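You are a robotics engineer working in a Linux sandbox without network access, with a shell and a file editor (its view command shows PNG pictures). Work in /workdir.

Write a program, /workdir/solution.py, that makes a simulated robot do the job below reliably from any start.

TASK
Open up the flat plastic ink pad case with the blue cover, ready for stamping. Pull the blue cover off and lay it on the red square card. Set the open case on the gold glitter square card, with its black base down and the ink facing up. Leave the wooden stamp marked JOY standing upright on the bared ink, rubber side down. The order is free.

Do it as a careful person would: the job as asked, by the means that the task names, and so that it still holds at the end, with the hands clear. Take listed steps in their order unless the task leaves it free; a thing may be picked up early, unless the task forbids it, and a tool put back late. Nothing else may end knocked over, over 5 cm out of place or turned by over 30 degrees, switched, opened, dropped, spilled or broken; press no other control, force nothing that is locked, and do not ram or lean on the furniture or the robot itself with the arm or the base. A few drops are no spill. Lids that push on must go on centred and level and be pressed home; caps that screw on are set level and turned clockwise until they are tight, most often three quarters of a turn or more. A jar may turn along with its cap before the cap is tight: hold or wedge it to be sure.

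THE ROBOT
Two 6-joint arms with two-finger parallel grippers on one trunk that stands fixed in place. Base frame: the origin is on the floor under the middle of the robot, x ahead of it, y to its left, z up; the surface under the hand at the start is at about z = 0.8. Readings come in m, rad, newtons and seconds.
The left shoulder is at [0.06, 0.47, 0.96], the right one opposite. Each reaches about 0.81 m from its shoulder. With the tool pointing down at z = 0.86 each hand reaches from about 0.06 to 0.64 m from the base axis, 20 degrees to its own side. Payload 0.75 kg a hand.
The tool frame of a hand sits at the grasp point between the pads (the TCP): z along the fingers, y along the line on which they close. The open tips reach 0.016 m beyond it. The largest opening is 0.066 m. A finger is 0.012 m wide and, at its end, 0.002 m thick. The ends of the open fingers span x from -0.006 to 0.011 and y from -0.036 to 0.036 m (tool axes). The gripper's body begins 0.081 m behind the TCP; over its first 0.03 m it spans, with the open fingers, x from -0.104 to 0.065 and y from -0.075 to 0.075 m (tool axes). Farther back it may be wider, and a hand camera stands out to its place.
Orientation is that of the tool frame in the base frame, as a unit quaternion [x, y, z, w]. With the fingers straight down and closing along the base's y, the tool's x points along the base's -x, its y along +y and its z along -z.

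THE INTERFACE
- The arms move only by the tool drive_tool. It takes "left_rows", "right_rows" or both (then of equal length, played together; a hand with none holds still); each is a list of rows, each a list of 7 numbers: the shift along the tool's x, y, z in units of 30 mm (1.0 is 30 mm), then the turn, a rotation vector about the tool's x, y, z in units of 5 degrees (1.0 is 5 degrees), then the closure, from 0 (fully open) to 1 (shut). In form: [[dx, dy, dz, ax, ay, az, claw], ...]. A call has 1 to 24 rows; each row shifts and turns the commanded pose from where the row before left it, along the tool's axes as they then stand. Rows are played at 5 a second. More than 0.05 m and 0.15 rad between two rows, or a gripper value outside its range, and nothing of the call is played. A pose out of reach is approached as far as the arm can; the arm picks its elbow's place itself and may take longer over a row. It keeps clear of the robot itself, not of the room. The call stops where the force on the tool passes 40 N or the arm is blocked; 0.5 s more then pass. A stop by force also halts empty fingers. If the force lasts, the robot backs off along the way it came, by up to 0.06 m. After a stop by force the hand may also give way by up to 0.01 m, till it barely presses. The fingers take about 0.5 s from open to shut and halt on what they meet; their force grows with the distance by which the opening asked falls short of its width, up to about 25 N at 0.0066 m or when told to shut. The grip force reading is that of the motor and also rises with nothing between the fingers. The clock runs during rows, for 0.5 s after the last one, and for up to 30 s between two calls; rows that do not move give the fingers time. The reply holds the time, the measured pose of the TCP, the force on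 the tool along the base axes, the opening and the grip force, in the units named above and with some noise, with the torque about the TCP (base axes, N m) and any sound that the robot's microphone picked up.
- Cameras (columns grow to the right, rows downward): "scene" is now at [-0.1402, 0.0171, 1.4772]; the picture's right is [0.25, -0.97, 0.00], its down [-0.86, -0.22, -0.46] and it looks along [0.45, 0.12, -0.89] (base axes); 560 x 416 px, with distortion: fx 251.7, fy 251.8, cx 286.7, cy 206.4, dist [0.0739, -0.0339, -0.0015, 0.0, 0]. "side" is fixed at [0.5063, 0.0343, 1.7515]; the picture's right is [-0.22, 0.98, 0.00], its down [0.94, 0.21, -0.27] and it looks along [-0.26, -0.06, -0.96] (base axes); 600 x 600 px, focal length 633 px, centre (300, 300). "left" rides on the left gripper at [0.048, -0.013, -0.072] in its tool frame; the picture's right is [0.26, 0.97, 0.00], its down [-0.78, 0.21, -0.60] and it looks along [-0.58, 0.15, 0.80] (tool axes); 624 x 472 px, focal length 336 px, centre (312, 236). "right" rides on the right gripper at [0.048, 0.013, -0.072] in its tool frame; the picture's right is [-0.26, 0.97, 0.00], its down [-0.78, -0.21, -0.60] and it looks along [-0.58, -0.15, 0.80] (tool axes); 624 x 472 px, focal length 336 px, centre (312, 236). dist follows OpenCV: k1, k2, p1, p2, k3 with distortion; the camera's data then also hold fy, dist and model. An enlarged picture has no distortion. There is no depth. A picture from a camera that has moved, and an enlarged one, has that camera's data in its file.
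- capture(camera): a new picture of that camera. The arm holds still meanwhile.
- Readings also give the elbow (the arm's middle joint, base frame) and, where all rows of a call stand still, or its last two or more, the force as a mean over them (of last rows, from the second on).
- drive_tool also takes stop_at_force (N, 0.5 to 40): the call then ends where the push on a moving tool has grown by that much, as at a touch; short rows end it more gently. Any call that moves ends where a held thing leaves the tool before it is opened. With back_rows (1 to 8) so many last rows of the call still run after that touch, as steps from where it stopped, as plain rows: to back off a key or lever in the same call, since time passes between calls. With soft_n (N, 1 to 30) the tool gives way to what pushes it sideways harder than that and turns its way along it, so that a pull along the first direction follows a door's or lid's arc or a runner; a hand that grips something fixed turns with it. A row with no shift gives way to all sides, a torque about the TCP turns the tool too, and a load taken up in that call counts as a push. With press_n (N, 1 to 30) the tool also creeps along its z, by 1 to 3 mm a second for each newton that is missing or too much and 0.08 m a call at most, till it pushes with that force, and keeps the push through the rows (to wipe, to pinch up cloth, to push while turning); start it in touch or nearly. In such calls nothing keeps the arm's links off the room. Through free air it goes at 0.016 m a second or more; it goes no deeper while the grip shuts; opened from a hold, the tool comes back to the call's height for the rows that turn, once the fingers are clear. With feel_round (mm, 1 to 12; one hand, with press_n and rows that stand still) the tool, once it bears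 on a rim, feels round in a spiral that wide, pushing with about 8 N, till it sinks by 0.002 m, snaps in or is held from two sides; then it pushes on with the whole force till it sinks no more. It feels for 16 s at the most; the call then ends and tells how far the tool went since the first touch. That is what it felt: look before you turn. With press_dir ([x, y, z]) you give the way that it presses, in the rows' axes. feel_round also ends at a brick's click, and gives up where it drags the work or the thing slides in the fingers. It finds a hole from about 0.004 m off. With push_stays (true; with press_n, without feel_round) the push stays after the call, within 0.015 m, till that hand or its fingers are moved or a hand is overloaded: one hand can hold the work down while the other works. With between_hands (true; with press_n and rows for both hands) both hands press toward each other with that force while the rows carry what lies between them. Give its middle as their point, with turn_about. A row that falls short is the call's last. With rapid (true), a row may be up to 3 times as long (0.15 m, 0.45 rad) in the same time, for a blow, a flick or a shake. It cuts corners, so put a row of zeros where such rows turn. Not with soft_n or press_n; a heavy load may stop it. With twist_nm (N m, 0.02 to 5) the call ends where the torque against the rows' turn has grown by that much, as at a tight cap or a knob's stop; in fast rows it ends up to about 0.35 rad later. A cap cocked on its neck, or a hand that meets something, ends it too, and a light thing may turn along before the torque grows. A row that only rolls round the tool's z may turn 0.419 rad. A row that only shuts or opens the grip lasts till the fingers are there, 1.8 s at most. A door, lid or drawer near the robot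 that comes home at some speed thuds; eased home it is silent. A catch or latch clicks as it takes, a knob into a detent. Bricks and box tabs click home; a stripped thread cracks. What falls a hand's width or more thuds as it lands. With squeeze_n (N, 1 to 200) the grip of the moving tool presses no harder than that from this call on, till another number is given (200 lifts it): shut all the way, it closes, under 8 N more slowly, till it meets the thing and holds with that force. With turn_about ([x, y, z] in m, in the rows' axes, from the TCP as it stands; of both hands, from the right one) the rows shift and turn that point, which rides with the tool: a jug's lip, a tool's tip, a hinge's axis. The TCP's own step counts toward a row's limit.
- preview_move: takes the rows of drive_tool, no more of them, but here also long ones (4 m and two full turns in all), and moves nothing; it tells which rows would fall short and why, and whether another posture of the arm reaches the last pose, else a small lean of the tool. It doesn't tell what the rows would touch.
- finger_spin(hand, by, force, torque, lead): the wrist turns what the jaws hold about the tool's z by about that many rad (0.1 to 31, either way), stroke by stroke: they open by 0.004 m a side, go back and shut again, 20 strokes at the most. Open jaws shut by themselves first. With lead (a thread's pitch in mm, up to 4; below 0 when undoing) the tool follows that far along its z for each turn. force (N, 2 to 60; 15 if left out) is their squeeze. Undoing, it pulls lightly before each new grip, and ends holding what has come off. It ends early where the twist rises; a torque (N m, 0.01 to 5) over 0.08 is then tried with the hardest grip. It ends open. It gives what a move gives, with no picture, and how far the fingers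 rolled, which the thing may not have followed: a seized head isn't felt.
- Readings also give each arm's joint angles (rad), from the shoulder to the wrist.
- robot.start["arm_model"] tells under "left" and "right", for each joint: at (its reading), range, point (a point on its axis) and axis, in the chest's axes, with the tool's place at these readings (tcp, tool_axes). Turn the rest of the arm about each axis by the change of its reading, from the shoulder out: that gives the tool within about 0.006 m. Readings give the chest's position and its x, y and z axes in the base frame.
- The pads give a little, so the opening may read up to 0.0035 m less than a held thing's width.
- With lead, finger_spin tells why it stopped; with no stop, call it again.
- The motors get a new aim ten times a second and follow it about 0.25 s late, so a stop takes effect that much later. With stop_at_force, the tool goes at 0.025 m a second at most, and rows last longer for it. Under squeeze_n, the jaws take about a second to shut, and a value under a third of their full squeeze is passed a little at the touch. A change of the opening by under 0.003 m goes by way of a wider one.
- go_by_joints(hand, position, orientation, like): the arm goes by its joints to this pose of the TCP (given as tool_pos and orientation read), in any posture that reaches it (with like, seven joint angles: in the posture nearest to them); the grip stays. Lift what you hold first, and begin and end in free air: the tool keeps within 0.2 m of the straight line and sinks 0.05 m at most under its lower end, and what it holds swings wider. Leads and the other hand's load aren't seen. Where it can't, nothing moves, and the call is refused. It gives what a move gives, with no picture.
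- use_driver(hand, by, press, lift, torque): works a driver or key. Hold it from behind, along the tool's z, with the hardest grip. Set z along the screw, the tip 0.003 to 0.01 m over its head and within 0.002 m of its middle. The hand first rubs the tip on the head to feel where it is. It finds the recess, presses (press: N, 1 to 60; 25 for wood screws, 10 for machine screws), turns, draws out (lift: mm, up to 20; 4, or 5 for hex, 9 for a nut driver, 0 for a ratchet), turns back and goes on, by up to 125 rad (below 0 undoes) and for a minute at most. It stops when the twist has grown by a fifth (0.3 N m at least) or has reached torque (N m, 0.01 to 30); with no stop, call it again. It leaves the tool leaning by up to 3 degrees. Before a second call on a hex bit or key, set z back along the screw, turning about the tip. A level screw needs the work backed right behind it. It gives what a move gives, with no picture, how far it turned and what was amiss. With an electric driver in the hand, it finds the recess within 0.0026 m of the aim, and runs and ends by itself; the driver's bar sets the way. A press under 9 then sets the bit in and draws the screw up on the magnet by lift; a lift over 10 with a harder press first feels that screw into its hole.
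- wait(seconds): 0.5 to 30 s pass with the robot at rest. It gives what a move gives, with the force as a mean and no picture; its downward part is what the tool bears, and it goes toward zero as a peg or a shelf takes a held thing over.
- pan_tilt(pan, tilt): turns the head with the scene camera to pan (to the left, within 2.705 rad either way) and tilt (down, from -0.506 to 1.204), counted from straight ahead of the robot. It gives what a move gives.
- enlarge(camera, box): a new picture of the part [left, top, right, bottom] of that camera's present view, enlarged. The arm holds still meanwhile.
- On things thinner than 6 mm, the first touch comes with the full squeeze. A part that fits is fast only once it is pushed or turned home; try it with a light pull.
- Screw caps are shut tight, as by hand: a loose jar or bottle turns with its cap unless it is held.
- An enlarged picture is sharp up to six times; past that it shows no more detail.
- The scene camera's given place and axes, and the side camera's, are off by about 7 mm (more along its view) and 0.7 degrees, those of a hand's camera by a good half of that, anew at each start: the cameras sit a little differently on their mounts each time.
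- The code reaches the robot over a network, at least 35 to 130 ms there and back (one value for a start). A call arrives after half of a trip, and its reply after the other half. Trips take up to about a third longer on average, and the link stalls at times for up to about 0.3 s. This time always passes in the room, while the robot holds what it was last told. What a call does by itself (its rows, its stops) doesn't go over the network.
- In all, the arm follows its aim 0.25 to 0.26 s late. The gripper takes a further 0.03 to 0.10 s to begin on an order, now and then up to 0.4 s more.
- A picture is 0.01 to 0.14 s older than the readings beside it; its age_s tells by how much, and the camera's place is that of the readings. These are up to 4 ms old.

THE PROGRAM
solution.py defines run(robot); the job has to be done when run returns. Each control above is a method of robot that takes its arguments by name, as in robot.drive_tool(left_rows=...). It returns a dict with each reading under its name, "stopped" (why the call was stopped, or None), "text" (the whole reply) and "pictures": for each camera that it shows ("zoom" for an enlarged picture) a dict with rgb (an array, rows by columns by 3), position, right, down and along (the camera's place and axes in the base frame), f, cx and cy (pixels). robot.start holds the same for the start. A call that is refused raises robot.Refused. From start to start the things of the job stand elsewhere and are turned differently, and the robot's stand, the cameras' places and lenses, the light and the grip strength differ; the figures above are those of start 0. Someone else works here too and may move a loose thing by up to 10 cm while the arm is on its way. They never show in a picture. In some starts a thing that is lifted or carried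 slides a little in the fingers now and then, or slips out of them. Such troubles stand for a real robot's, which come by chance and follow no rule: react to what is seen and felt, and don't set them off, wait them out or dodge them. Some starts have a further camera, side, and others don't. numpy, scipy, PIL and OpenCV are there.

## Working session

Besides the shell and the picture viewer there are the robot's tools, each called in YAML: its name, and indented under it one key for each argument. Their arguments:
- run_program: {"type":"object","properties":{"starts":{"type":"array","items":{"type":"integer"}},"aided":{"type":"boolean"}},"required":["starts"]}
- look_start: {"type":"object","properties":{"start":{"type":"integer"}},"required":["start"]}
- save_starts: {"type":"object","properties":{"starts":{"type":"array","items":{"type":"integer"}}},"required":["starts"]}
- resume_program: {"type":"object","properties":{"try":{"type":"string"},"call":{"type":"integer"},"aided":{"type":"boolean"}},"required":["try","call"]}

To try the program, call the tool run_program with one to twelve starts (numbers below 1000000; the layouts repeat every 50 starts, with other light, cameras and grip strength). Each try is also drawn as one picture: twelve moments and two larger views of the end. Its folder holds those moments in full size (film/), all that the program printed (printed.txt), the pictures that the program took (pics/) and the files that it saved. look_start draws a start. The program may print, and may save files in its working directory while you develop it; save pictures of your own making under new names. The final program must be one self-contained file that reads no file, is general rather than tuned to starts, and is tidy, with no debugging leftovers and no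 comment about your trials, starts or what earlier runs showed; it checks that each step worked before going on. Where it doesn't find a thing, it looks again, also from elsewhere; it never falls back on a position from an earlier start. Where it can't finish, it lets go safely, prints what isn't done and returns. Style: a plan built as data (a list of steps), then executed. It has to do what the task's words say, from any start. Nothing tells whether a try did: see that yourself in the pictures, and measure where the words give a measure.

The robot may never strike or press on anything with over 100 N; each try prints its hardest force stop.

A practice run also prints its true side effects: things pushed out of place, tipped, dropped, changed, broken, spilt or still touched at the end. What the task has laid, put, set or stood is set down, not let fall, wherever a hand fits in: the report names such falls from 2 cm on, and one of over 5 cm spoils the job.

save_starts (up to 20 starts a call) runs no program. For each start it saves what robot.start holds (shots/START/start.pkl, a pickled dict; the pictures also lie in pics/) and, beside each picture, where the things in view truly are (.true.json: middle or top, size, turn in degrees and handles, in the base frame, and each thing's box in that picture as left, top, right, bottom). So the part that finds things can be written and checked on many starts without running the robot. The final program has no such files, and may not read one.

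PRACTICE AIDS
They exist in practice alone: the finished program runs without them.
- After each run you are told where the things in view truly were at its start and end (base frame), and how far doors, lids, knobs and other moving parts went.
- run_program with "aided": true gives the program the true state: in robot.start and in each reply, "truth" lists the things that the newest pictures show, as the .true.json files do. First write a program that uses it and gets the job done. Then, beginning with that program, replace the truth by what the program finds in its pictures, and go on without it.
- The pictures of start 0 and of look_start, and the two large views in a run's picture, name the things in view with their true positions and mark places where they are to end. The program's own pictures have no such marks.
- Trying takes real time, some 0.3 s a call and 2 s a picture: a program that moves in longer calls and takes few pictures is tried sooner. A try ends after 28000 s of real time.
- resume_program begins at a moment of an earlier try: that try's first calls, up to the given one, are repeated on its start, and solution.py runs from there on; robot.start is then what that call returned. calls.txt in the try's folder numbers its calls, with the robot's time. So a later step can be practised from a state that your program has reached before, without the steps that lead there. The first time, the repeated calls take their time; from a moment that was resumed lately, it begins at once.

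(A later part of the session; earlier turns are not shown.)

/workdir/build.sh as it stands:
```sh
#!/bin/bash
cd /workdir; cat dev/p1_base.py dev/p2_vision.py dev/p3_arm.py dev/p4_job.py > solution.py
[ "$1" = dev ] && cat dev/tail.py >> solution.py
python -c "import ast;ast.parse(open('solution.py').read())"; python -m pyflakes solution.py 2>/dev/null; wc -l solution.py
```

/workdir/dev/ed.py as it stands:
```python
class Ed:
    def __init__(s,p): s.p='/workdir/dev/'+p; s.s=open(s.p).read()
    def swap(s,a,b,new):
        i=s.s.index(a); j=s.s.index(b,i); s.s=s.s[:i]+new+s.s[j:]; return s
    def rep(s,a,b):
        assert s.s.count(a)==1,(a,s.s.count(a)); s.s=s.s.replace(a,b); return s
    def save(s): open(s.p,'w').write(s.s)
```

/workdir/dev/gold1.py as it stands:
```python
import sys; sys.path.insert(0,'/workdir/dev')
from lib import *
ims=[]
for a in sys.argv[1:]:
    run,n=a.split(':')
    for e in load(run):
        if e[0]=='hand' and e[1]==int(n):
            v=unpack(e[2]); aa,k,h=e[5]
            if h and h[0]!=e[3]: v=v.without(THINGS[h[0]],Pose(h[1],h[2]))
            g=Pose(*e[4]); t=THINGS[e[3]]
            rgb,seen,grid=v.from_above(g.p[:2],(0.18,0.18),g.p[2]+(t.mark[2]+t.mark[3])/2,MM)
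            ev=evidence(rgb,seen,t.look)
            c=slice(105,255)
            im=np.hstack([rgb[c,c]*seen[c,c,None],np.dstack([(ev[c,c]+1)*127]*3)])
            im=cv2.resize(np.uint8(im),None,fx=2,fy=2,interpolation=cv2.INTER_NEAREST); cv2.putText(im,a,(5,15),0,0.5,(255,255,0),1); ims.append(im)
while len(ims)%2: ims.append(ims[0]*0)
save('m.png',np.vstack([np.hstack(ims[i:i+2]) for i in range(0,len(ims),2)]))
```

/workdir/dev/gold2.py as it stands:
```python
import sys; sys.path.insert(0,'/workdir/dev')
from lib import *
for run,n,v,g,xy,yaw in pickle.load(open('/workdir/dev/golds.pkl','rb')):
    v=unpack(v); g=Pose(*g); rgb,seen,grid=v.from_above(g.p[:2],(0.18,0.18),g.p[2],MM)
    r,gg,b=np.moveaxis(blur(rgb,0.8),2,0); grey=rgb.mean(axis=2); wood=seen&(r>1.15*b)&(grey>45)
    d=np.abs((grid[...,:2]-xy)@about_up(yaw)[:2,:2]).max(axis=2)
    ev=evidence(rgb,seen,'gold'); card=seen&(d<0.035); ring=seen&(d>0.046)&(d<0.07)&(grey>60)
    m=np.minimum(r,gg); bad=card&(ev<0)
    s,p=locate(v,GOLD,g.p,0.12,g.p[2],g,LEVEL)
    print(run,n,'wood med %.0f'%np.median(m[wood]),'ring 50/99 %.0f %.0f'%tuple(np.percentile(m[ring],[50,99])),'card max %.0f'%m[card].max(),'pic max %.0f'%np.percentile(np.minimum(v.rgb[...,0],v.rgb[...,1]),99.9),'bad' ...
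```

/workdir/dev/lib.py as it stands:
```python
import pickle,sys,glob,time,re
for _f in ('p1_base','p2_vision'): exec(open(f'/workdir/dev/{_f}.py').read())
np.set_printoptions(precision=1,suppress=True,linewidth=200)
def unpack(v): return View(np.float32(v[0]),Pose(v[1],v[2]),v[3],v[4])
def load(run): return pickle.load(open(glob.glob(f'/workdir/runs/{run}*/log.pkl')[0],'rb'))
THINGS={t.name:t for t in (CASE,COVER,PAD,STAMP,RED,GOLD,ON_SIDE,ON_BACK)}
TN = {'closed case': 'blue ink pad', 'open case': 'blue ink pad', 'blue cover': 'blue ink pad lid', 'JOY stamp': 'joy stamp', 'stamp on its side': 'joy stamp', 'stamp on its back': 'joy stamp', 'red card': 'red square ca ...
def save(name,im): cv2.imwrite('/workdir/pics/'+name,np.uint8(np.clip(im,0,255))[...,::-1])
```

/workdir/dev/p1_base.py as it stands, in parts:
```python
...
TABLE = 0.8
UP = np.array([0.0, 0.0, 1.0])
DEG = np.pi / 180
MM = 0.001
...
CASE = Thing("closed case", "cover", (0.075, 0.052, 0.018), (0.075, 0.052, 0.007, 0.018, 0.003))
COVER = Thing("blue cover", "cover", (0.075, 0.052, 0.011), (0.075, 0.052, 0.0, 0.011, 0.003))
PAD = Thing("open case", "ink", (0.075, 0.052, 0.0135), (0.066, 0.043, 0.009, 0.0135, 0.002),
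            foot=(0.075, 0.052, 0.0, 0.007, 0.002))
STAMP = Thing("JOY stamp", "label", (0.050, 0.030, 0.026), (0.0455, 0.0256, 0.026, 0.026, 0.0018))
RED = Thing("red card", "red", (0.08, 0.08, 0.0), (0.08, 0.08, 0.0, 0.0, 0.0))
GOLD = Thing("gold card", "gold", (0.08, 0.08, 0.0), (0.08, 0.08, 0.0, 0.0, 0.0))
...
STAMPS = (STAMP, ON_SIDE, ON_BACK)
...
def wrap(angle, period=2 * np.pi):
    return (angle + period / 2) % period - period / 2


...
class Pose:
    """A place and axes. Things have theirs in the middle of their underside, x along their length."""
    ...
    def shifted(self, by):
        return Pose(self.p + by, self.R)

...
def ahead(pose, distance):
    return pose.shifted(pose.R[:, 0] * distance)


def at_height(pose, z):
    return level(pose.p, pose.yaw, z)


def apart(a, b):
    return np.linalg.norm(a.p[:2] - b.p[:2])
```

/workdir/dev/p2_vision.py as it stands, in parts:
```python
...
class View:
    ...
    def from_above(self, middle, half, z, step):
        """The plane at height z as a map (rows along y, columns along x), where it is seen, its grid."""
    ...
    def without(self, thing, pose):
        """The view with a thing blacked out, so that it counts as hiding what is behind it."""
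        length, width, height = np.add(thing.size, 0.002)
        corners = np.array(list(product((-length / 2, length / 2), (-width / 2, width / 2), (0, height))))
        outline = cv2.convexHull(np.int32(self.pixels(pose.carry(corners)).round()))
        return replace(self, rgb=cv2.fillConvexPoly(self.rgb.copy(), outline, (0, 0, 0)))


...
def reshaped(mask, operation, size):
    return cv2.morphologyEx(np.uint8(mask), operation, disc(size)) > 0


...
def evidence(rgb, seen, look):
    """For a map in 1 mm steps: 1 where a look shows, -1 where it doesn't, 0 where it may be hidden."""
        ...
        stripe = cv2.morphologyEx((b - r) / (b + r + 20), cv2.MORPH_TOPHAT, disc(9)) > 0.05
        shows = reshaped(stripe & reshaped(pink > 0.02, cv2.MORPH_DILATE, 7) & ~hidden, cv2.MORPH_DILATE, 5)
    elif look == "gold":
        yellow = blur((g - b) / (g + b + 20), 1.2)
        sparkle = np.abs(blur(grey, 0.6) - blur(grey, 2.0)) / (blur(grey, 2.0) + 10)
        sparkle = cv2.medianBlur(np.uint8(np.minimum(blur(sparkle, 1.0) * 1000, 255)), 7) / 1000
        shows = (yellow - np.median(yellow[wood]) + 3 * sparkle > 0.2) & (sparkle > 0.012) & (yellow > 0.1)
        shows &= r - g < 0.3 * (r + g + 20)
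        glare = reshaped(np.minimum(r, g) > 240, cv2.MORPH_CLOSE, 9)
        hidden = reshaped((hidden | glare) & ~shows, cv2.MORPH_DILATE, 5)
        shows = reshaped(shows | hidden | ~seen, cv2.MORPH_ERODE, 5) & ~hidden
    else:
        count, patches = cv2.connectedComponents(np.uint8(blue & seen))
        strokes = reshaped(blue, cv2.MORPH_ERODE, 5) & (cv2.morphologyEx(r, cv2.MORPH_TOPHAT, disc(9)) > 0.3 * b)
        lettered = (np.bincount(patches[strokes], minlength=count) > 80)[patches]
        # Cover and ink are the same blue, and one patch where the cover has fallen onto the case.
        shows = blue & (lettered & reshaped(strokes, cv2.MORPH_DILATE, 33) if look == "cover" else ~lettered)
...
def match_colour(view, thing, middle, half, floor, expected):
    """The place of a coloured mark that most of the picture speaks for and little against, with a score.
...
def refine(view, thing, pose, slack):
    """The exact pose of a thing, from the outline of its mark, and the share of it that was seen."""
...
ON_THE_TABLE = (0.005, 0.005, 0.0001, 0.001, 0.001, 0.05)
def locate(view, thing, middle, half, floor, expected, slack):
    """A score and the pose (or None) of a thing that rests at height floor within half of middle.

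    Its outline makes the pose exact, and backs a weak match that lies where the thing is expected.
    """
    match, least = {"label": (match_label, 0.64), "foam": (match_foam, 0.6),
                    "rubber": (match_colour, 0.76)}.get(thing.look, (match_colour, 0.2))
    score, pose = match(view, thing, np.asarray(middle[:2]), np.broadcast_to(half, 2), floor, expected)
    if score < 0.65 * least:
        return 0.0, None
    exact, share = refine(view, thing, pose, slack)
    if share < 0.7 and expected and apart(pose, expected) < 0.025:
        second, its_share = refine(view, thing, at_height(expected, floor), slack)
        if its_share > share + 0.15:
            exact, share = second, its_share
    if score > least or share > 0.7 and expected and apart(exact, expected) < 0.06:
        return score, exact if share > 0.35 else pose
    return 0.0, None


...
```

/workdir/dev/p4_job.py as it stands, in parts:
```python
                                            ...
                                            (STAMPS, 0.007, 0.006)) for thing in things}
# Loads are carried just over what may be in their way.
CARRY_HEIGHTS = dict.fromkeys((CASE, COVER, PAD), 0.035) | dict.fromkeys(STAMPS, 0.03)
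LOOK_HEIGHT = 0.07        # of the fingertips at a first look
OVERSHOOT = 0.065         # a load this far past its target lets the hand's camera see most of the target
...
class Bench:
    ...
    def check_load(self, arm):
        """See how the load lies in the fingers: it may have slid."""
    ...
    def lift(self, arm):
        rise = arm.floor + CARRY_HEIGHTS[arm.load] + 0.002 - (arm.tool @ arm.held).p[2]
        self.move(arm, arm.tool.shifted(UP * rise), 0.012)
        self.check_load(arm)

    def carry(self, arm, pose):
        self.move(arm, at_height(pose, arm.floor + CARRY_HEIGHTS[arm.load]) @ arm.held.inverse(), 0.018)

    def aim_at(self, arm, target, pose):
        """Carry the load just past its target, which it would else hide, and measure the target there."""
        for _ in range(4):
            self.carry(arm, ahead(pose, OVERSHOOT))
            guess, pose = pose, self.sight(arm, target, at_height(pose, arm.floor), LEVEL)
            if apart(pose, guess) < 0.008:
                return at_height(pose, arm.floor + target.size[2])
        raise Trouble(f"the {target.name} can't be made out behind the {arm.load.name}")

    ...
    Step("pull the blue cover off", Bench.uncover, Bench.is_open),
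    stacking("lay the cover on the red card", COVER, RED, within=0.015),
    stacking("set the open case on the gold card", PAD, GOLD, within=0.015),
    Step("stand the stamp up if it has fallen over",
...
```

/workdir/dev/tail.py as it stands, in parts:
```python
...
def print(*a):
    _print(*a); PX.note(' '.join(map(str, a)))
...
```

```bash
cd /workdir/dev && python - <<'E'
from ed import Ed
Ed('p2_vision.py').rep("glare = reshaped(np.minimum(r, g) > 240, cv2.MORPH_CLOSE, 9)","glare = reshaped(g > min(225, 1.5 * np.median(g[wood])), cv2.MORPH_CLOSE, 9)").save()
E
cd ..; python dev/gold2.py | sed 's/wood med.*bad/bad/'; python dev/gold1.py 028_start107:115 028_start107:117 028_start107:119 026_start57:130
```

```text
024_start2 117 bad 0  | score 0.64 err [ 0.  -2.6] 0 guess err [-1.  -4.6]
025_start16 280 bad 0  | score 0.78 err [2.1 1.4] 1 guess err [-5.9 -8.6]
025_start16 282 bad 0  | score 0.75 err [2.1 1.4] 1 guess err [2.1 1.4]
025_start17 110 bad 0  | score 0.65 err [-3.  -5.5] -1 guess err [-6.  -6.5]
025_start18 84 bad 8  | score 0.54 err [1.6 0.1] -0 guess err [ 2.6 -1.9]
025_start19 83 bad 0  | score 0.66 err [1.3 1.8] 2 guess err [-1.7  3.8]
025_start58 136 bad 0  | score 0.76 err [ 1.2 -2.4] -1 guess err [-2.8 -0.4]
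025_start65 113 bad 0  | score 0.65 err [ 2.1 -1.6] 0 guess err [3.1 1.4]
026_start50 111 bad 0  | score 0.70 err [-0.2 -1.1] 0 guess err [ 0.8 -1.1]
026_start51 113 bad 0  | score 0.50 err [-0.5  2.6] -1 guess err [ 3.5 -1.4]
026_start52 130 bad 0  | score 0.74 err [ 0.7 -0.9] 2 guess err [0.7 2.1]
026_start53 91 bad 0  | score 0.72 err [ 1.6 -1.7] 3 guess err [4.6 0.3]
026_start54 81 bad 0  | score 0.71 err [ 0.8 -0.4] 0 guess err [-1.2  1.6]
026_start55 137 bad 0  | score 0.60 err [-1.4 -1.6] 2 guess err [-9.4 -4.6]
026_start55 139 bad 0  | score 0.69 err [ 0.6 -0.6] 2 guess err [-1.4 -1.6]
026_start56 123 bad 0  | score 0.67 err [-2.4 -0.5] 0 guess err [-0.4 -1.5]
026_start57 130 bad 0  | score 0.53 err [-0.6  0.8] 0 guess err [ 1.4 -2.2]
027_start59 143 bad 0  | score 0.65 err [ 0.2 -1.2] 0 guess err [0.2 0.8]
027_start61 119 bad 0  | score 0.65 err [-0.2 -2.2] 1 guess err [-1.2 -2.2]
027_start62 113 bad 0  | score 0.59 err [-0.6  0.1] -1 guess err [-0.6  1.1]
027_start63 109 bad 0  | score 0.70 err [-3.1 -1. ] -1 guess err [-10.1   1. ]
027_start64 84 bad 0  | score 0.51 err [-0.5 -1. ] 1 guess err [3.5 6. ]
027_start64 86 bad 0  | score 0.63 err [-1.5 -1. ] 2 guess err [ 0.5 -2. ]
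027_start66 114 bad 0  | score 0.75 err [2.6 1.4] 1 guess err [-3.4 -2.6]
027_start67 101 bad 0  | score 0.71 err [-1.9 -4.9] 0 guess err [-4.9 -5.9]
027_start68 133 bad 0  | score 0.69 err [-0.  -2.5] -0 guess err [-3.  -2.5]
027_start69 110 bad 0  | score 0.63 err [-0.6  0.3] 1 guess err [0.4 2.3]
028_start101 113 bad 0  | score 0.41 err [-1.9  1.7] -1 guess err [ 1.1 -5.3]
028_start107 115 bad 0  | score 0.46 err [0.6 2.5] -2 guess err [7.6 1.5]
028_start107 117 bad 0  | score 0.40 err [1.6 2.5] -1 guess err [ 19.6 -10.5]
028_start107 119 bad 0  | score 0.50 err [ -3.4 -10.5] 29 guess err [  1.6 -15.5]
028_start116 113 bad 0  | score 0.83 err [4.1 0.3] 0 guess err [-2.9 -5.7]
028_start116 115 bad 0  | score 0.78 err [3.1 1.3] 1 guess err [4.1 0.3]
028_start118 111 bad 0  | score 0.62 err [ 2.  -1.2] -0 guess err [-3.  -4.2]
028_start118 217 bad 0  | score 0.75 err [ 2.7 -5.8] -0 guess err [3.7 2.2]
028_start118 219 bad 0  | score 0.71 err [ 2.7 -5.8] -0 guess err [ 2.7 -5.8]
```

View /workdir/pics/m.png

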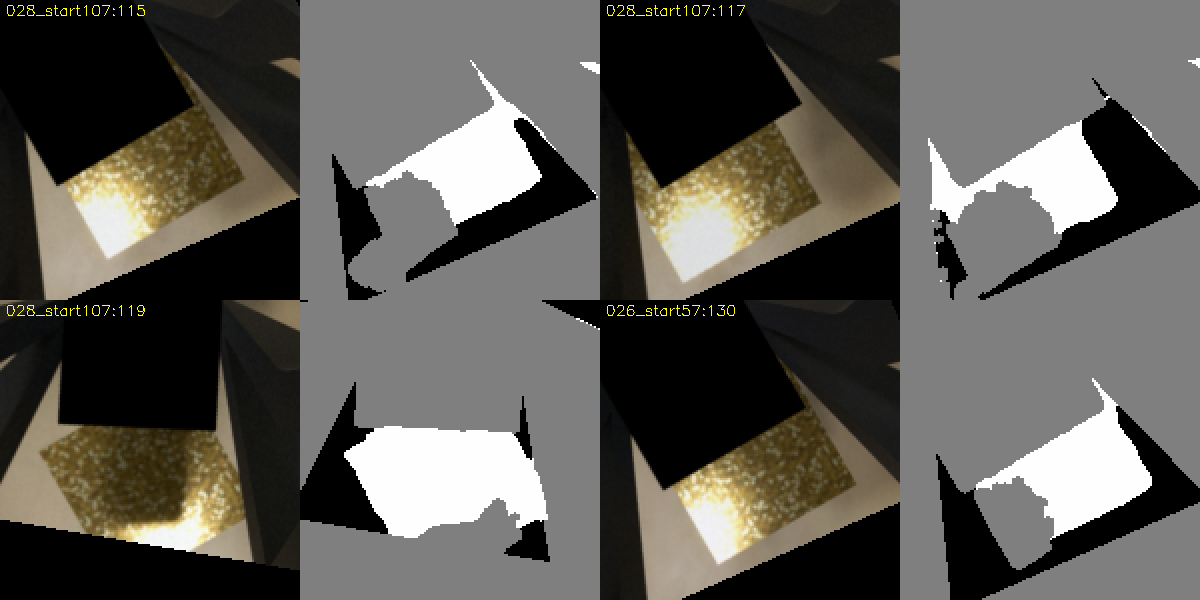

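```bash
cd /workdir && cat > dev/padheads.py <<'E'
import sys; sys.path.insert(0,'/workdir/dev')
from lib import *
import os
# head views where the stamp stands on the pad
out=[]
for d in sorted(glob.glob('/workdir/runs/02[2-9]*')+glob.glob('/workdir/runs/03*')):
    if not os.path.exists(d+'/log.pkl'): continue
    run=os.path.basename(d); last={}
    for e in load(run):
        if e[0]=='head':
            T=e[4]
            if 'joy stamp' in T and T['joy stamp']['centre'][2]>0.824 and 'JOY stamp' in e[3] and len(e[2])==3:
                out.append((run,e[1],e[2][1:2] if abs(T['joy stamp']['centre'][1]-0.03)<0.15 else e[2],dict(last),e[3],T))
            last|=e[3]
pickle.dump(out,open('/workdir/dev/padheads.pkl','wb')); print(len(out))
E
python dev/padheads.py; cat > dev/padh2.py <<'E'
import sys; sys.path.insert(0,'/workdir/dev')
from lib import *
from multiprocessing import Pool
cv2.setNumThreads(1)
def one(c):
    run,n,vs,last,seen,T=c
    st=Pose(*seen['JOY stamp']); best=(0,None,None)
    for v,m,h in vs:
        v=unpack(v).without(STAMP,at_height(st.shifted((unpack(v).camera.p-st.p-UP*.026)/(unpack(v).camera.p-st.p-UP*.026)[2]*(TABLE-st.p[2])),TABLE))
        exp=Pose(*last['open case']) if 'open case' in last else None
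        s,p=locate(v,PAD,m,h,TABLE,exp,ON_THE_TABLE)
        s0,p0=match_colour(v,PAD,np.array(m),np.array([h,h]),TABLE,exp)
        if s>best[0]: best=(s,p,v,p0)
    s,p,v,p0=best
    true=np.array(T['blue ink pad']['centre'])-T['joy stamp']['centre']
    rgb,sn,grid=v.from_above(st.p[:2],(0.2,0.2),TABLE+0.01125,MM); ev=evidence(rgb,sn,'ink'); c=slice(150,250)
    im=np.ascontiguousarray(np.uint8(np.hstack([rgb[c,c],np.dstack([(ev[c,c]+1)*127]*3)]))); cv2.putText(im,run[2:3]+run[9:]+':%d'%n,(2,10),0,0.35,(255,255,0),1)
    return im,'%s %d score %.2f share %.2f err %s yaw %.0f coarse %s %.0f'%(run,n,s,refine(v,PAD,p,ON_THE_TABLE)[1],((p.p-st.p)-true)[:2]*1000,wrap(p.yaw-T['blue ink pad']['yaw']*DEG,np.pi)/DEG,((p0.p-st.p)-true)[:2]*1000,wrap(p0.yaw-T['blue ink pad']['yaw']*DEG,np.pi)/DEG)
with Pool(2) as P: R=P.map(one,pickle.load(open('/workdir/dev/padheads.pkl','rb')))
for im,t in R: print(t)
ims=[r[0] for r in R]
while len(ims)%6: ims.append(ims[0]*0)
save('m.png',np.vstack([np.hstack(ims[i:i+6]) for i in range(0,len(ims),6)]))
E
python dev/padh2.py
```

```text
32
024_start2 192 score 0.42 share 0.70 err [ 0.6 -0.6] yaw 0 coarse [-14.1  -2.7] 0
025_start16 363 score 0.53 share 0.65 err [0.5 0.3] yaw -0 coarse [-9.7  8. ] 0
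025_start16 394 score 0.43 share 0.61 err [ 0.8 -0. ] yaw -1 coarse [-9.7  7.8] 0
025_start17 160 score 0.41 share 0.66 err [ 1.  -0.3] yaw -0 coarse [-11.4  -6. ] 1
025_start18 133 score 0.45 share 0.54 err [1.9 0.8] yaw -0 coarse [-10.9   5.1] -1
025_start19 132 score 0.40 share 0.53 err [ 1.5 -0.9] yaw 0 coarse [-13.7  -2.7] 1
025_start58 188 score 0.39 share 0.54 err [ 1.8 -0.2] yaw 0 coarse [-8.4 -5.8] -1
025_start65 172 score 0.47 share 0.57 err [ 1.3 -0. ] yaw -0 coarse [-0.6 -0.4] 0
026_start50 164 score 0.43 share 0.59 err [ 1.4 -0.8] yaw 1 coarse [-2.1  2.4] 0
026_start51 162 score 0.37 share 0.52 err [ 1.2 -0.6] yaw 0 coarse [-8.2 -9.1] 0
026_start52 184 score 0.39 share 0.64 err [1.1 0.4] yaw 1 coarse [-3.7  4.2] 0
026_start53 139 score 0.46 share 0.70 err [ 0.8 -0.9] yaw -0 coarse [-13.6  -0.7] -1
026_start54 190 score 0.38 share 0.61 err [ 0.9 -0.4] yaw 0 coarse [-10.3  -5.9] -1
026_start55 186 score 0.48 share 0.70 err [1.8 0.2] yaw 1 coarse [-1.   1.5] 1
026_start56 172 score 0.35 share 0.54 err [ 1.5 -0.1] yaw -1 coarse [-9.2 -1.7] 0
026_start57 213 score 0.37 share 0.53 err [0.4 0.5] yaw -0 coarse [-12.8   8.2] -2
026_start57 247 score 0.46 share 0.25 err [-13.    6.9] yaw -1 coarse [-13.    6.9] -1
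026_start57 275 score 0.42 share 0.53 err [1.7 0.6] yaw 0 coarse [-11.3   7.5] 1
027_start59 191 score 0.43 share 0.53 err [1.6 1. ] yaw 0 coarse [-2.   1.6] 0
027_start60 160 score 0.44 share 0.58 err [ 0.9 -1.6] yaw -0 coarse [-1.6  4. ] 0
027_start61 165 score 0.45 share 0.69 err [ 1.3 -0.3] yaw 0 coarse [-13.5  -2.5] 0
027_start62 159 score 0.35 share 0.51 err [2.4 0.3] yaw -0 coarse [-7.3 -8. ] -2
027_start63 154 score 0.33 share 0.70 err [ 1.5 -0.5] yaw -1 coarse [-11.3  -3.7] 1
027_start64 139 score 0.39 share 0.51 err [ 2.4 -0.2] yaw -0 coarse [1.6 0.3] 1
027_start66 195 score 0.39 share 0.62 err [0.7 0.9] yaw -1 coarse [-10.1   8.4] -2
027_start67 147 score 0.35 share 0.62 err [ 0.7 -0.4] yaw 1 coarse [-12.2  -6.3] 1
027_start68 263 score 0.44 share 0.64 err [-0.1  0.4] yaw 1 coarse [-3.8  2. ] 3
027_start69 158 score 0.44 share 0.50 err [1.2 0.4] yaw 0 coarse [-1.7  0.4] 0
028_start101 163 score 0.32 share 0.30 err [-18.2  12.9] yaw -88 coarse [-18.2  12.9] -88
028_start101 224 score 0.39 share 0.59 err [0.6 0.1] yaw 1 coarse [-7.7  7.1] 1
028_start107 179 score 0.37 share 0.68 err [1.9 0.6] yaw -1 coarse [-0.5 -0.3] -1
028_start116 193 score 0.38 share 0.52 err [ 1.1 -0.4] yaw -0 coarse [-9.2  7. ] 1
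```

View /workdir/pics/m.png

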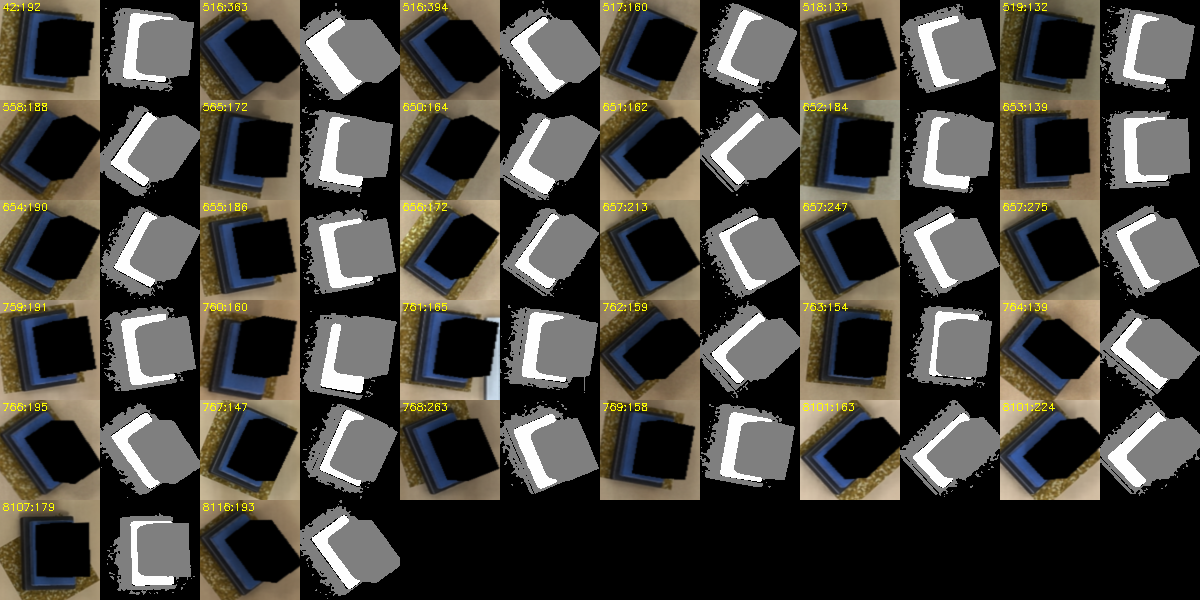

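```bash
cd /workdir/dev && python - <<'E'
from ed import Ed
Ed('p2_vision.py').rep("if share < 0.7 and expected and apart(pose, expected) < 0.025:","if share < 0.7 and expected and apart(pose, expected) < 0.04:").save()
e=Ed('p4_job.py')
e.rep('''# Loads are carried just over what may be in their way.
CARRY_HEIGHTS = dict.fromkeys((CASE, COVER, PAD), 0.035) | dict.fromkeys(STAMPS, 0.03)
''','''CARRY_HEIGHT = 0.036      # just enough for a load to clear the case even if it slides down in the fingers
''')
e.rep("arm.floor + CARRY_HEIGHTS[arm.load] + 0.002 -","arm.floor + CARRY_HEIGHT + 0.002 -")
e.rep("at_height(pose, arm.floor + CARRY_HEIGHTS[arm.load])","at_height(pose, arm.floor + CARRY_HEIGHT)")
e.rep('''            self.carry(arm, ahead(pose, OVERSHOOT))
''','''            self.carry(arm, ahead(pose, OVERSHOOT))
            self.check_load(arm)
''')
e.rep("COVER, RED, within=0.015","COVER, RED, within=0.012").rep("PAD, GOLD, within=0.015","PAD, GOLD, within=0.012")
e.save()
E
cd ..; python dev/padh2.py | awk '{print $1,$2,$6,$8,$9,$10}' | grep -E "start101|start57"; python - <<'E'
import sys; sys.path.insert(0,'/workdir/dev')
from lib import *
import os
for d in sorted(glob.glob('/workdir/runs/02[5-9]*')):
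    if not os.path.exists(d+'/log.pkl'): continue
    run=os.path.basename(d); L=load(run); s=''
    for e,f in zip(L,L[1:]): pass
    H=[e for e in L if e[0] in('hand','head')]
    for e,f in zip(H,H[1:]):
        if e[0]=='hand' and f[0]=='head' and e[5][2] and e[5][2][0]==e[3] and f[1]-e[1]>9:
            n=TN[e[3]]
            if n in e[7] and n in f[4]:
                s+=' | %s %s'%(e[3][:6],(np.array(f[4][n]['centre'])-e[7][n]['centre'])[:2]*1000)
                if n=='joy stamp': s+=' pad %s'%((np.array(f[4]['blue ink pad']['centre'])-e[7]['blue ink pad']['centre'])[:2]*1000)
    print(run,s)
E
```

```text
026_start57 213 0.53 [0.4 0.5] yaw
026_start57 247 0.25 [-13. 6.9] yaw
026_start57 275 0.53 [1.7 0.6] yaw
028_start101 163 0.59 [0.8 1. ]
028_start101 224 0.59 [0.6 0.1] yaw
025_start16  | closed [-42. -84.] | blue c [0. 0.] | open c [ 5. -2.] | JOY st [0. 2.] pad [0. 0.] | JOY st [ 8. -5.] pad [ 0. -1.] | JOY st [ 3. -2.] pad [ 1. -1.]
025_start17  | closed [-68.  26.] | blue c [-1.  2.] | open c [-3.  3.] | JOY st [3. 3.] pad [0. 2.]
025_start18  | blue c [-3.  1.] | open c [0. 0.] | JOY st [4. 2.] pad [1. 1.]
025_start19  | blue c [ 2. -3.] | open c [ 2. -2.] | JOY st [1. 0.] pad [1. 2.]
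025_start58  | closed [ 0. -2.] | blue c [ 2. -1.] | open c [0. 0.] | JOY st [5. 2.] pad [0. 1.]
025_start65  | closed [-1.  0.] | blue c [0. 0.] | open c [ 1. -1.] | JOY st [2. 3.] pad [1. 2.]
026_start50  | closed [-1. -2.] | blue c [-2. -3.] | open c [2. 1.] | JOY st [3. 2.] pad [0. 0.]
026_start51  | closed [-2. -5.] | blue c [ 5. -2.] | open c [0. 2.] | JOY st [1. 2.] pad [0. 1.]
026_start52  | closed [ 2. -3.] | blue c [ 0. -4.] | open c [4. 4.] | JOY st [-1. -1.] pad [0. 1.]
026_start53  | blue c [ 4. -2.] | open c [5. 2.] | JOY st [0. 2.] pad [1. 2.]
026_start54  | blue c [-2.  0.] | open c [3. 0.] | JOY st [ 47. 199.] pad [0. 0.] | JOY st [2. 0.] pad [0. 1.]
026_start55  | closed [ 6. -1.] | blue c [5. 3.] | open c [3. 1.] | JOY st [4. 1.] pad [1. 1.]
026_start56  | closed [ 0. -2.] | blue c [ 6. -2.] | open c [1. 2.] | JOY st [2. 5.] pad [0. 2.]
026_start57  | closed [ 0. -1.] | blue c [1. 0.] | open c [ 3. -4.] | JOY st [-1. -1.] pad [0. 0.] | JOY st [ 2. -2.] pad [ 1. -2.] | JOY st [-2. -4.] pad [ 1. -1.] | JOY st [ 2. -1.] pad [ 1. -2.]
027_start59  | closed [-107.    1.] | blue c [5. 0.] | open c [3. 0.] | JOY st [4. 1.] pad [1. 2.]
027_start60  | closed [ 0. -3.] | blue c [ 3. -2.] | JOY st [2. 2.] pad [1. 1.]
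027_start61  | closed [-4. -3.] | blue c [-1.  1.] | open c [6. 1.] | JOY st [3. 1.] pad [2. 2.]
027_start62  | closed [ 0. -1.] | blue c [ 4. -1.] | open c [4. 1.] | JOY st [2. 2.] pad [0. 0.]
027_start63  | closed [ 0. -1.] | blue c [ 5. -3.] | open c [-1.  1.] | JOY st [3. 5.] pad [1. 3.]
027_start64  | blue c [10. -3.] | open c [ 4. -4.] | JOY st [3. 3.] pad [2. 2.]
027_start66  | closed [ 3. -3.] | blue c [1. 2.] | open c [ 5. -4.] | JOY st [-1.  1.] pad [0. 0.] | JOY st [1. 0.] pad [1. 0.]
027_start67  | closed [-53.  21.] | blue c [-3.  2.] | open c [2. 1.] | JOY st [0. 4.] pad [1. 2.]
027_start68  | closed [-1. -2.] | closed [ 1. -1.] | blue c [-1. -2.] | open c [ 2. -1.] | JOY st [-3. 66.] pad [-3.  3.] | JOY st [ 5. -2.] pad [2. 2.]
027_start69  | closed [-1. -3.] | blue c [ 2. -1.] | open c [0. 1.] | JOY st [1. 2.] pad [1. 2.]
028_start101  | closed [-1. -5.] | blue c [ 5. -1.] | open c [0. 2.] | JOY st [-3. -6.] pad [-5. -7.] | JOY st [2. 2.] pad [0. 0.] | JOY st [3. 2.] pad [2. 2.]
028_start107  | closed [ 0. -3.] | blue c [ 1. -2.] | open c [0. 1.] | JOY st [-1.  4.] pad [1. 2.]
028_start116  | closed [-1. -2.] | blue c [-1.  0.] | open c [ 3. -4.] | JOY st [1. 2.] pad [0. 0.] | JOY st [-1.  0.] pad [0. 0.]
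028_start118  | closed [-1. -2.] | blue c [1. 0.] | open c [ 3. -1.] | JOY st [ 3. -3.] pad [-1. -2.] | open c [ 4. -1.]
```

```bash
cd /workdir && ./build.sh dev
```

```text
1182 solution.py
```

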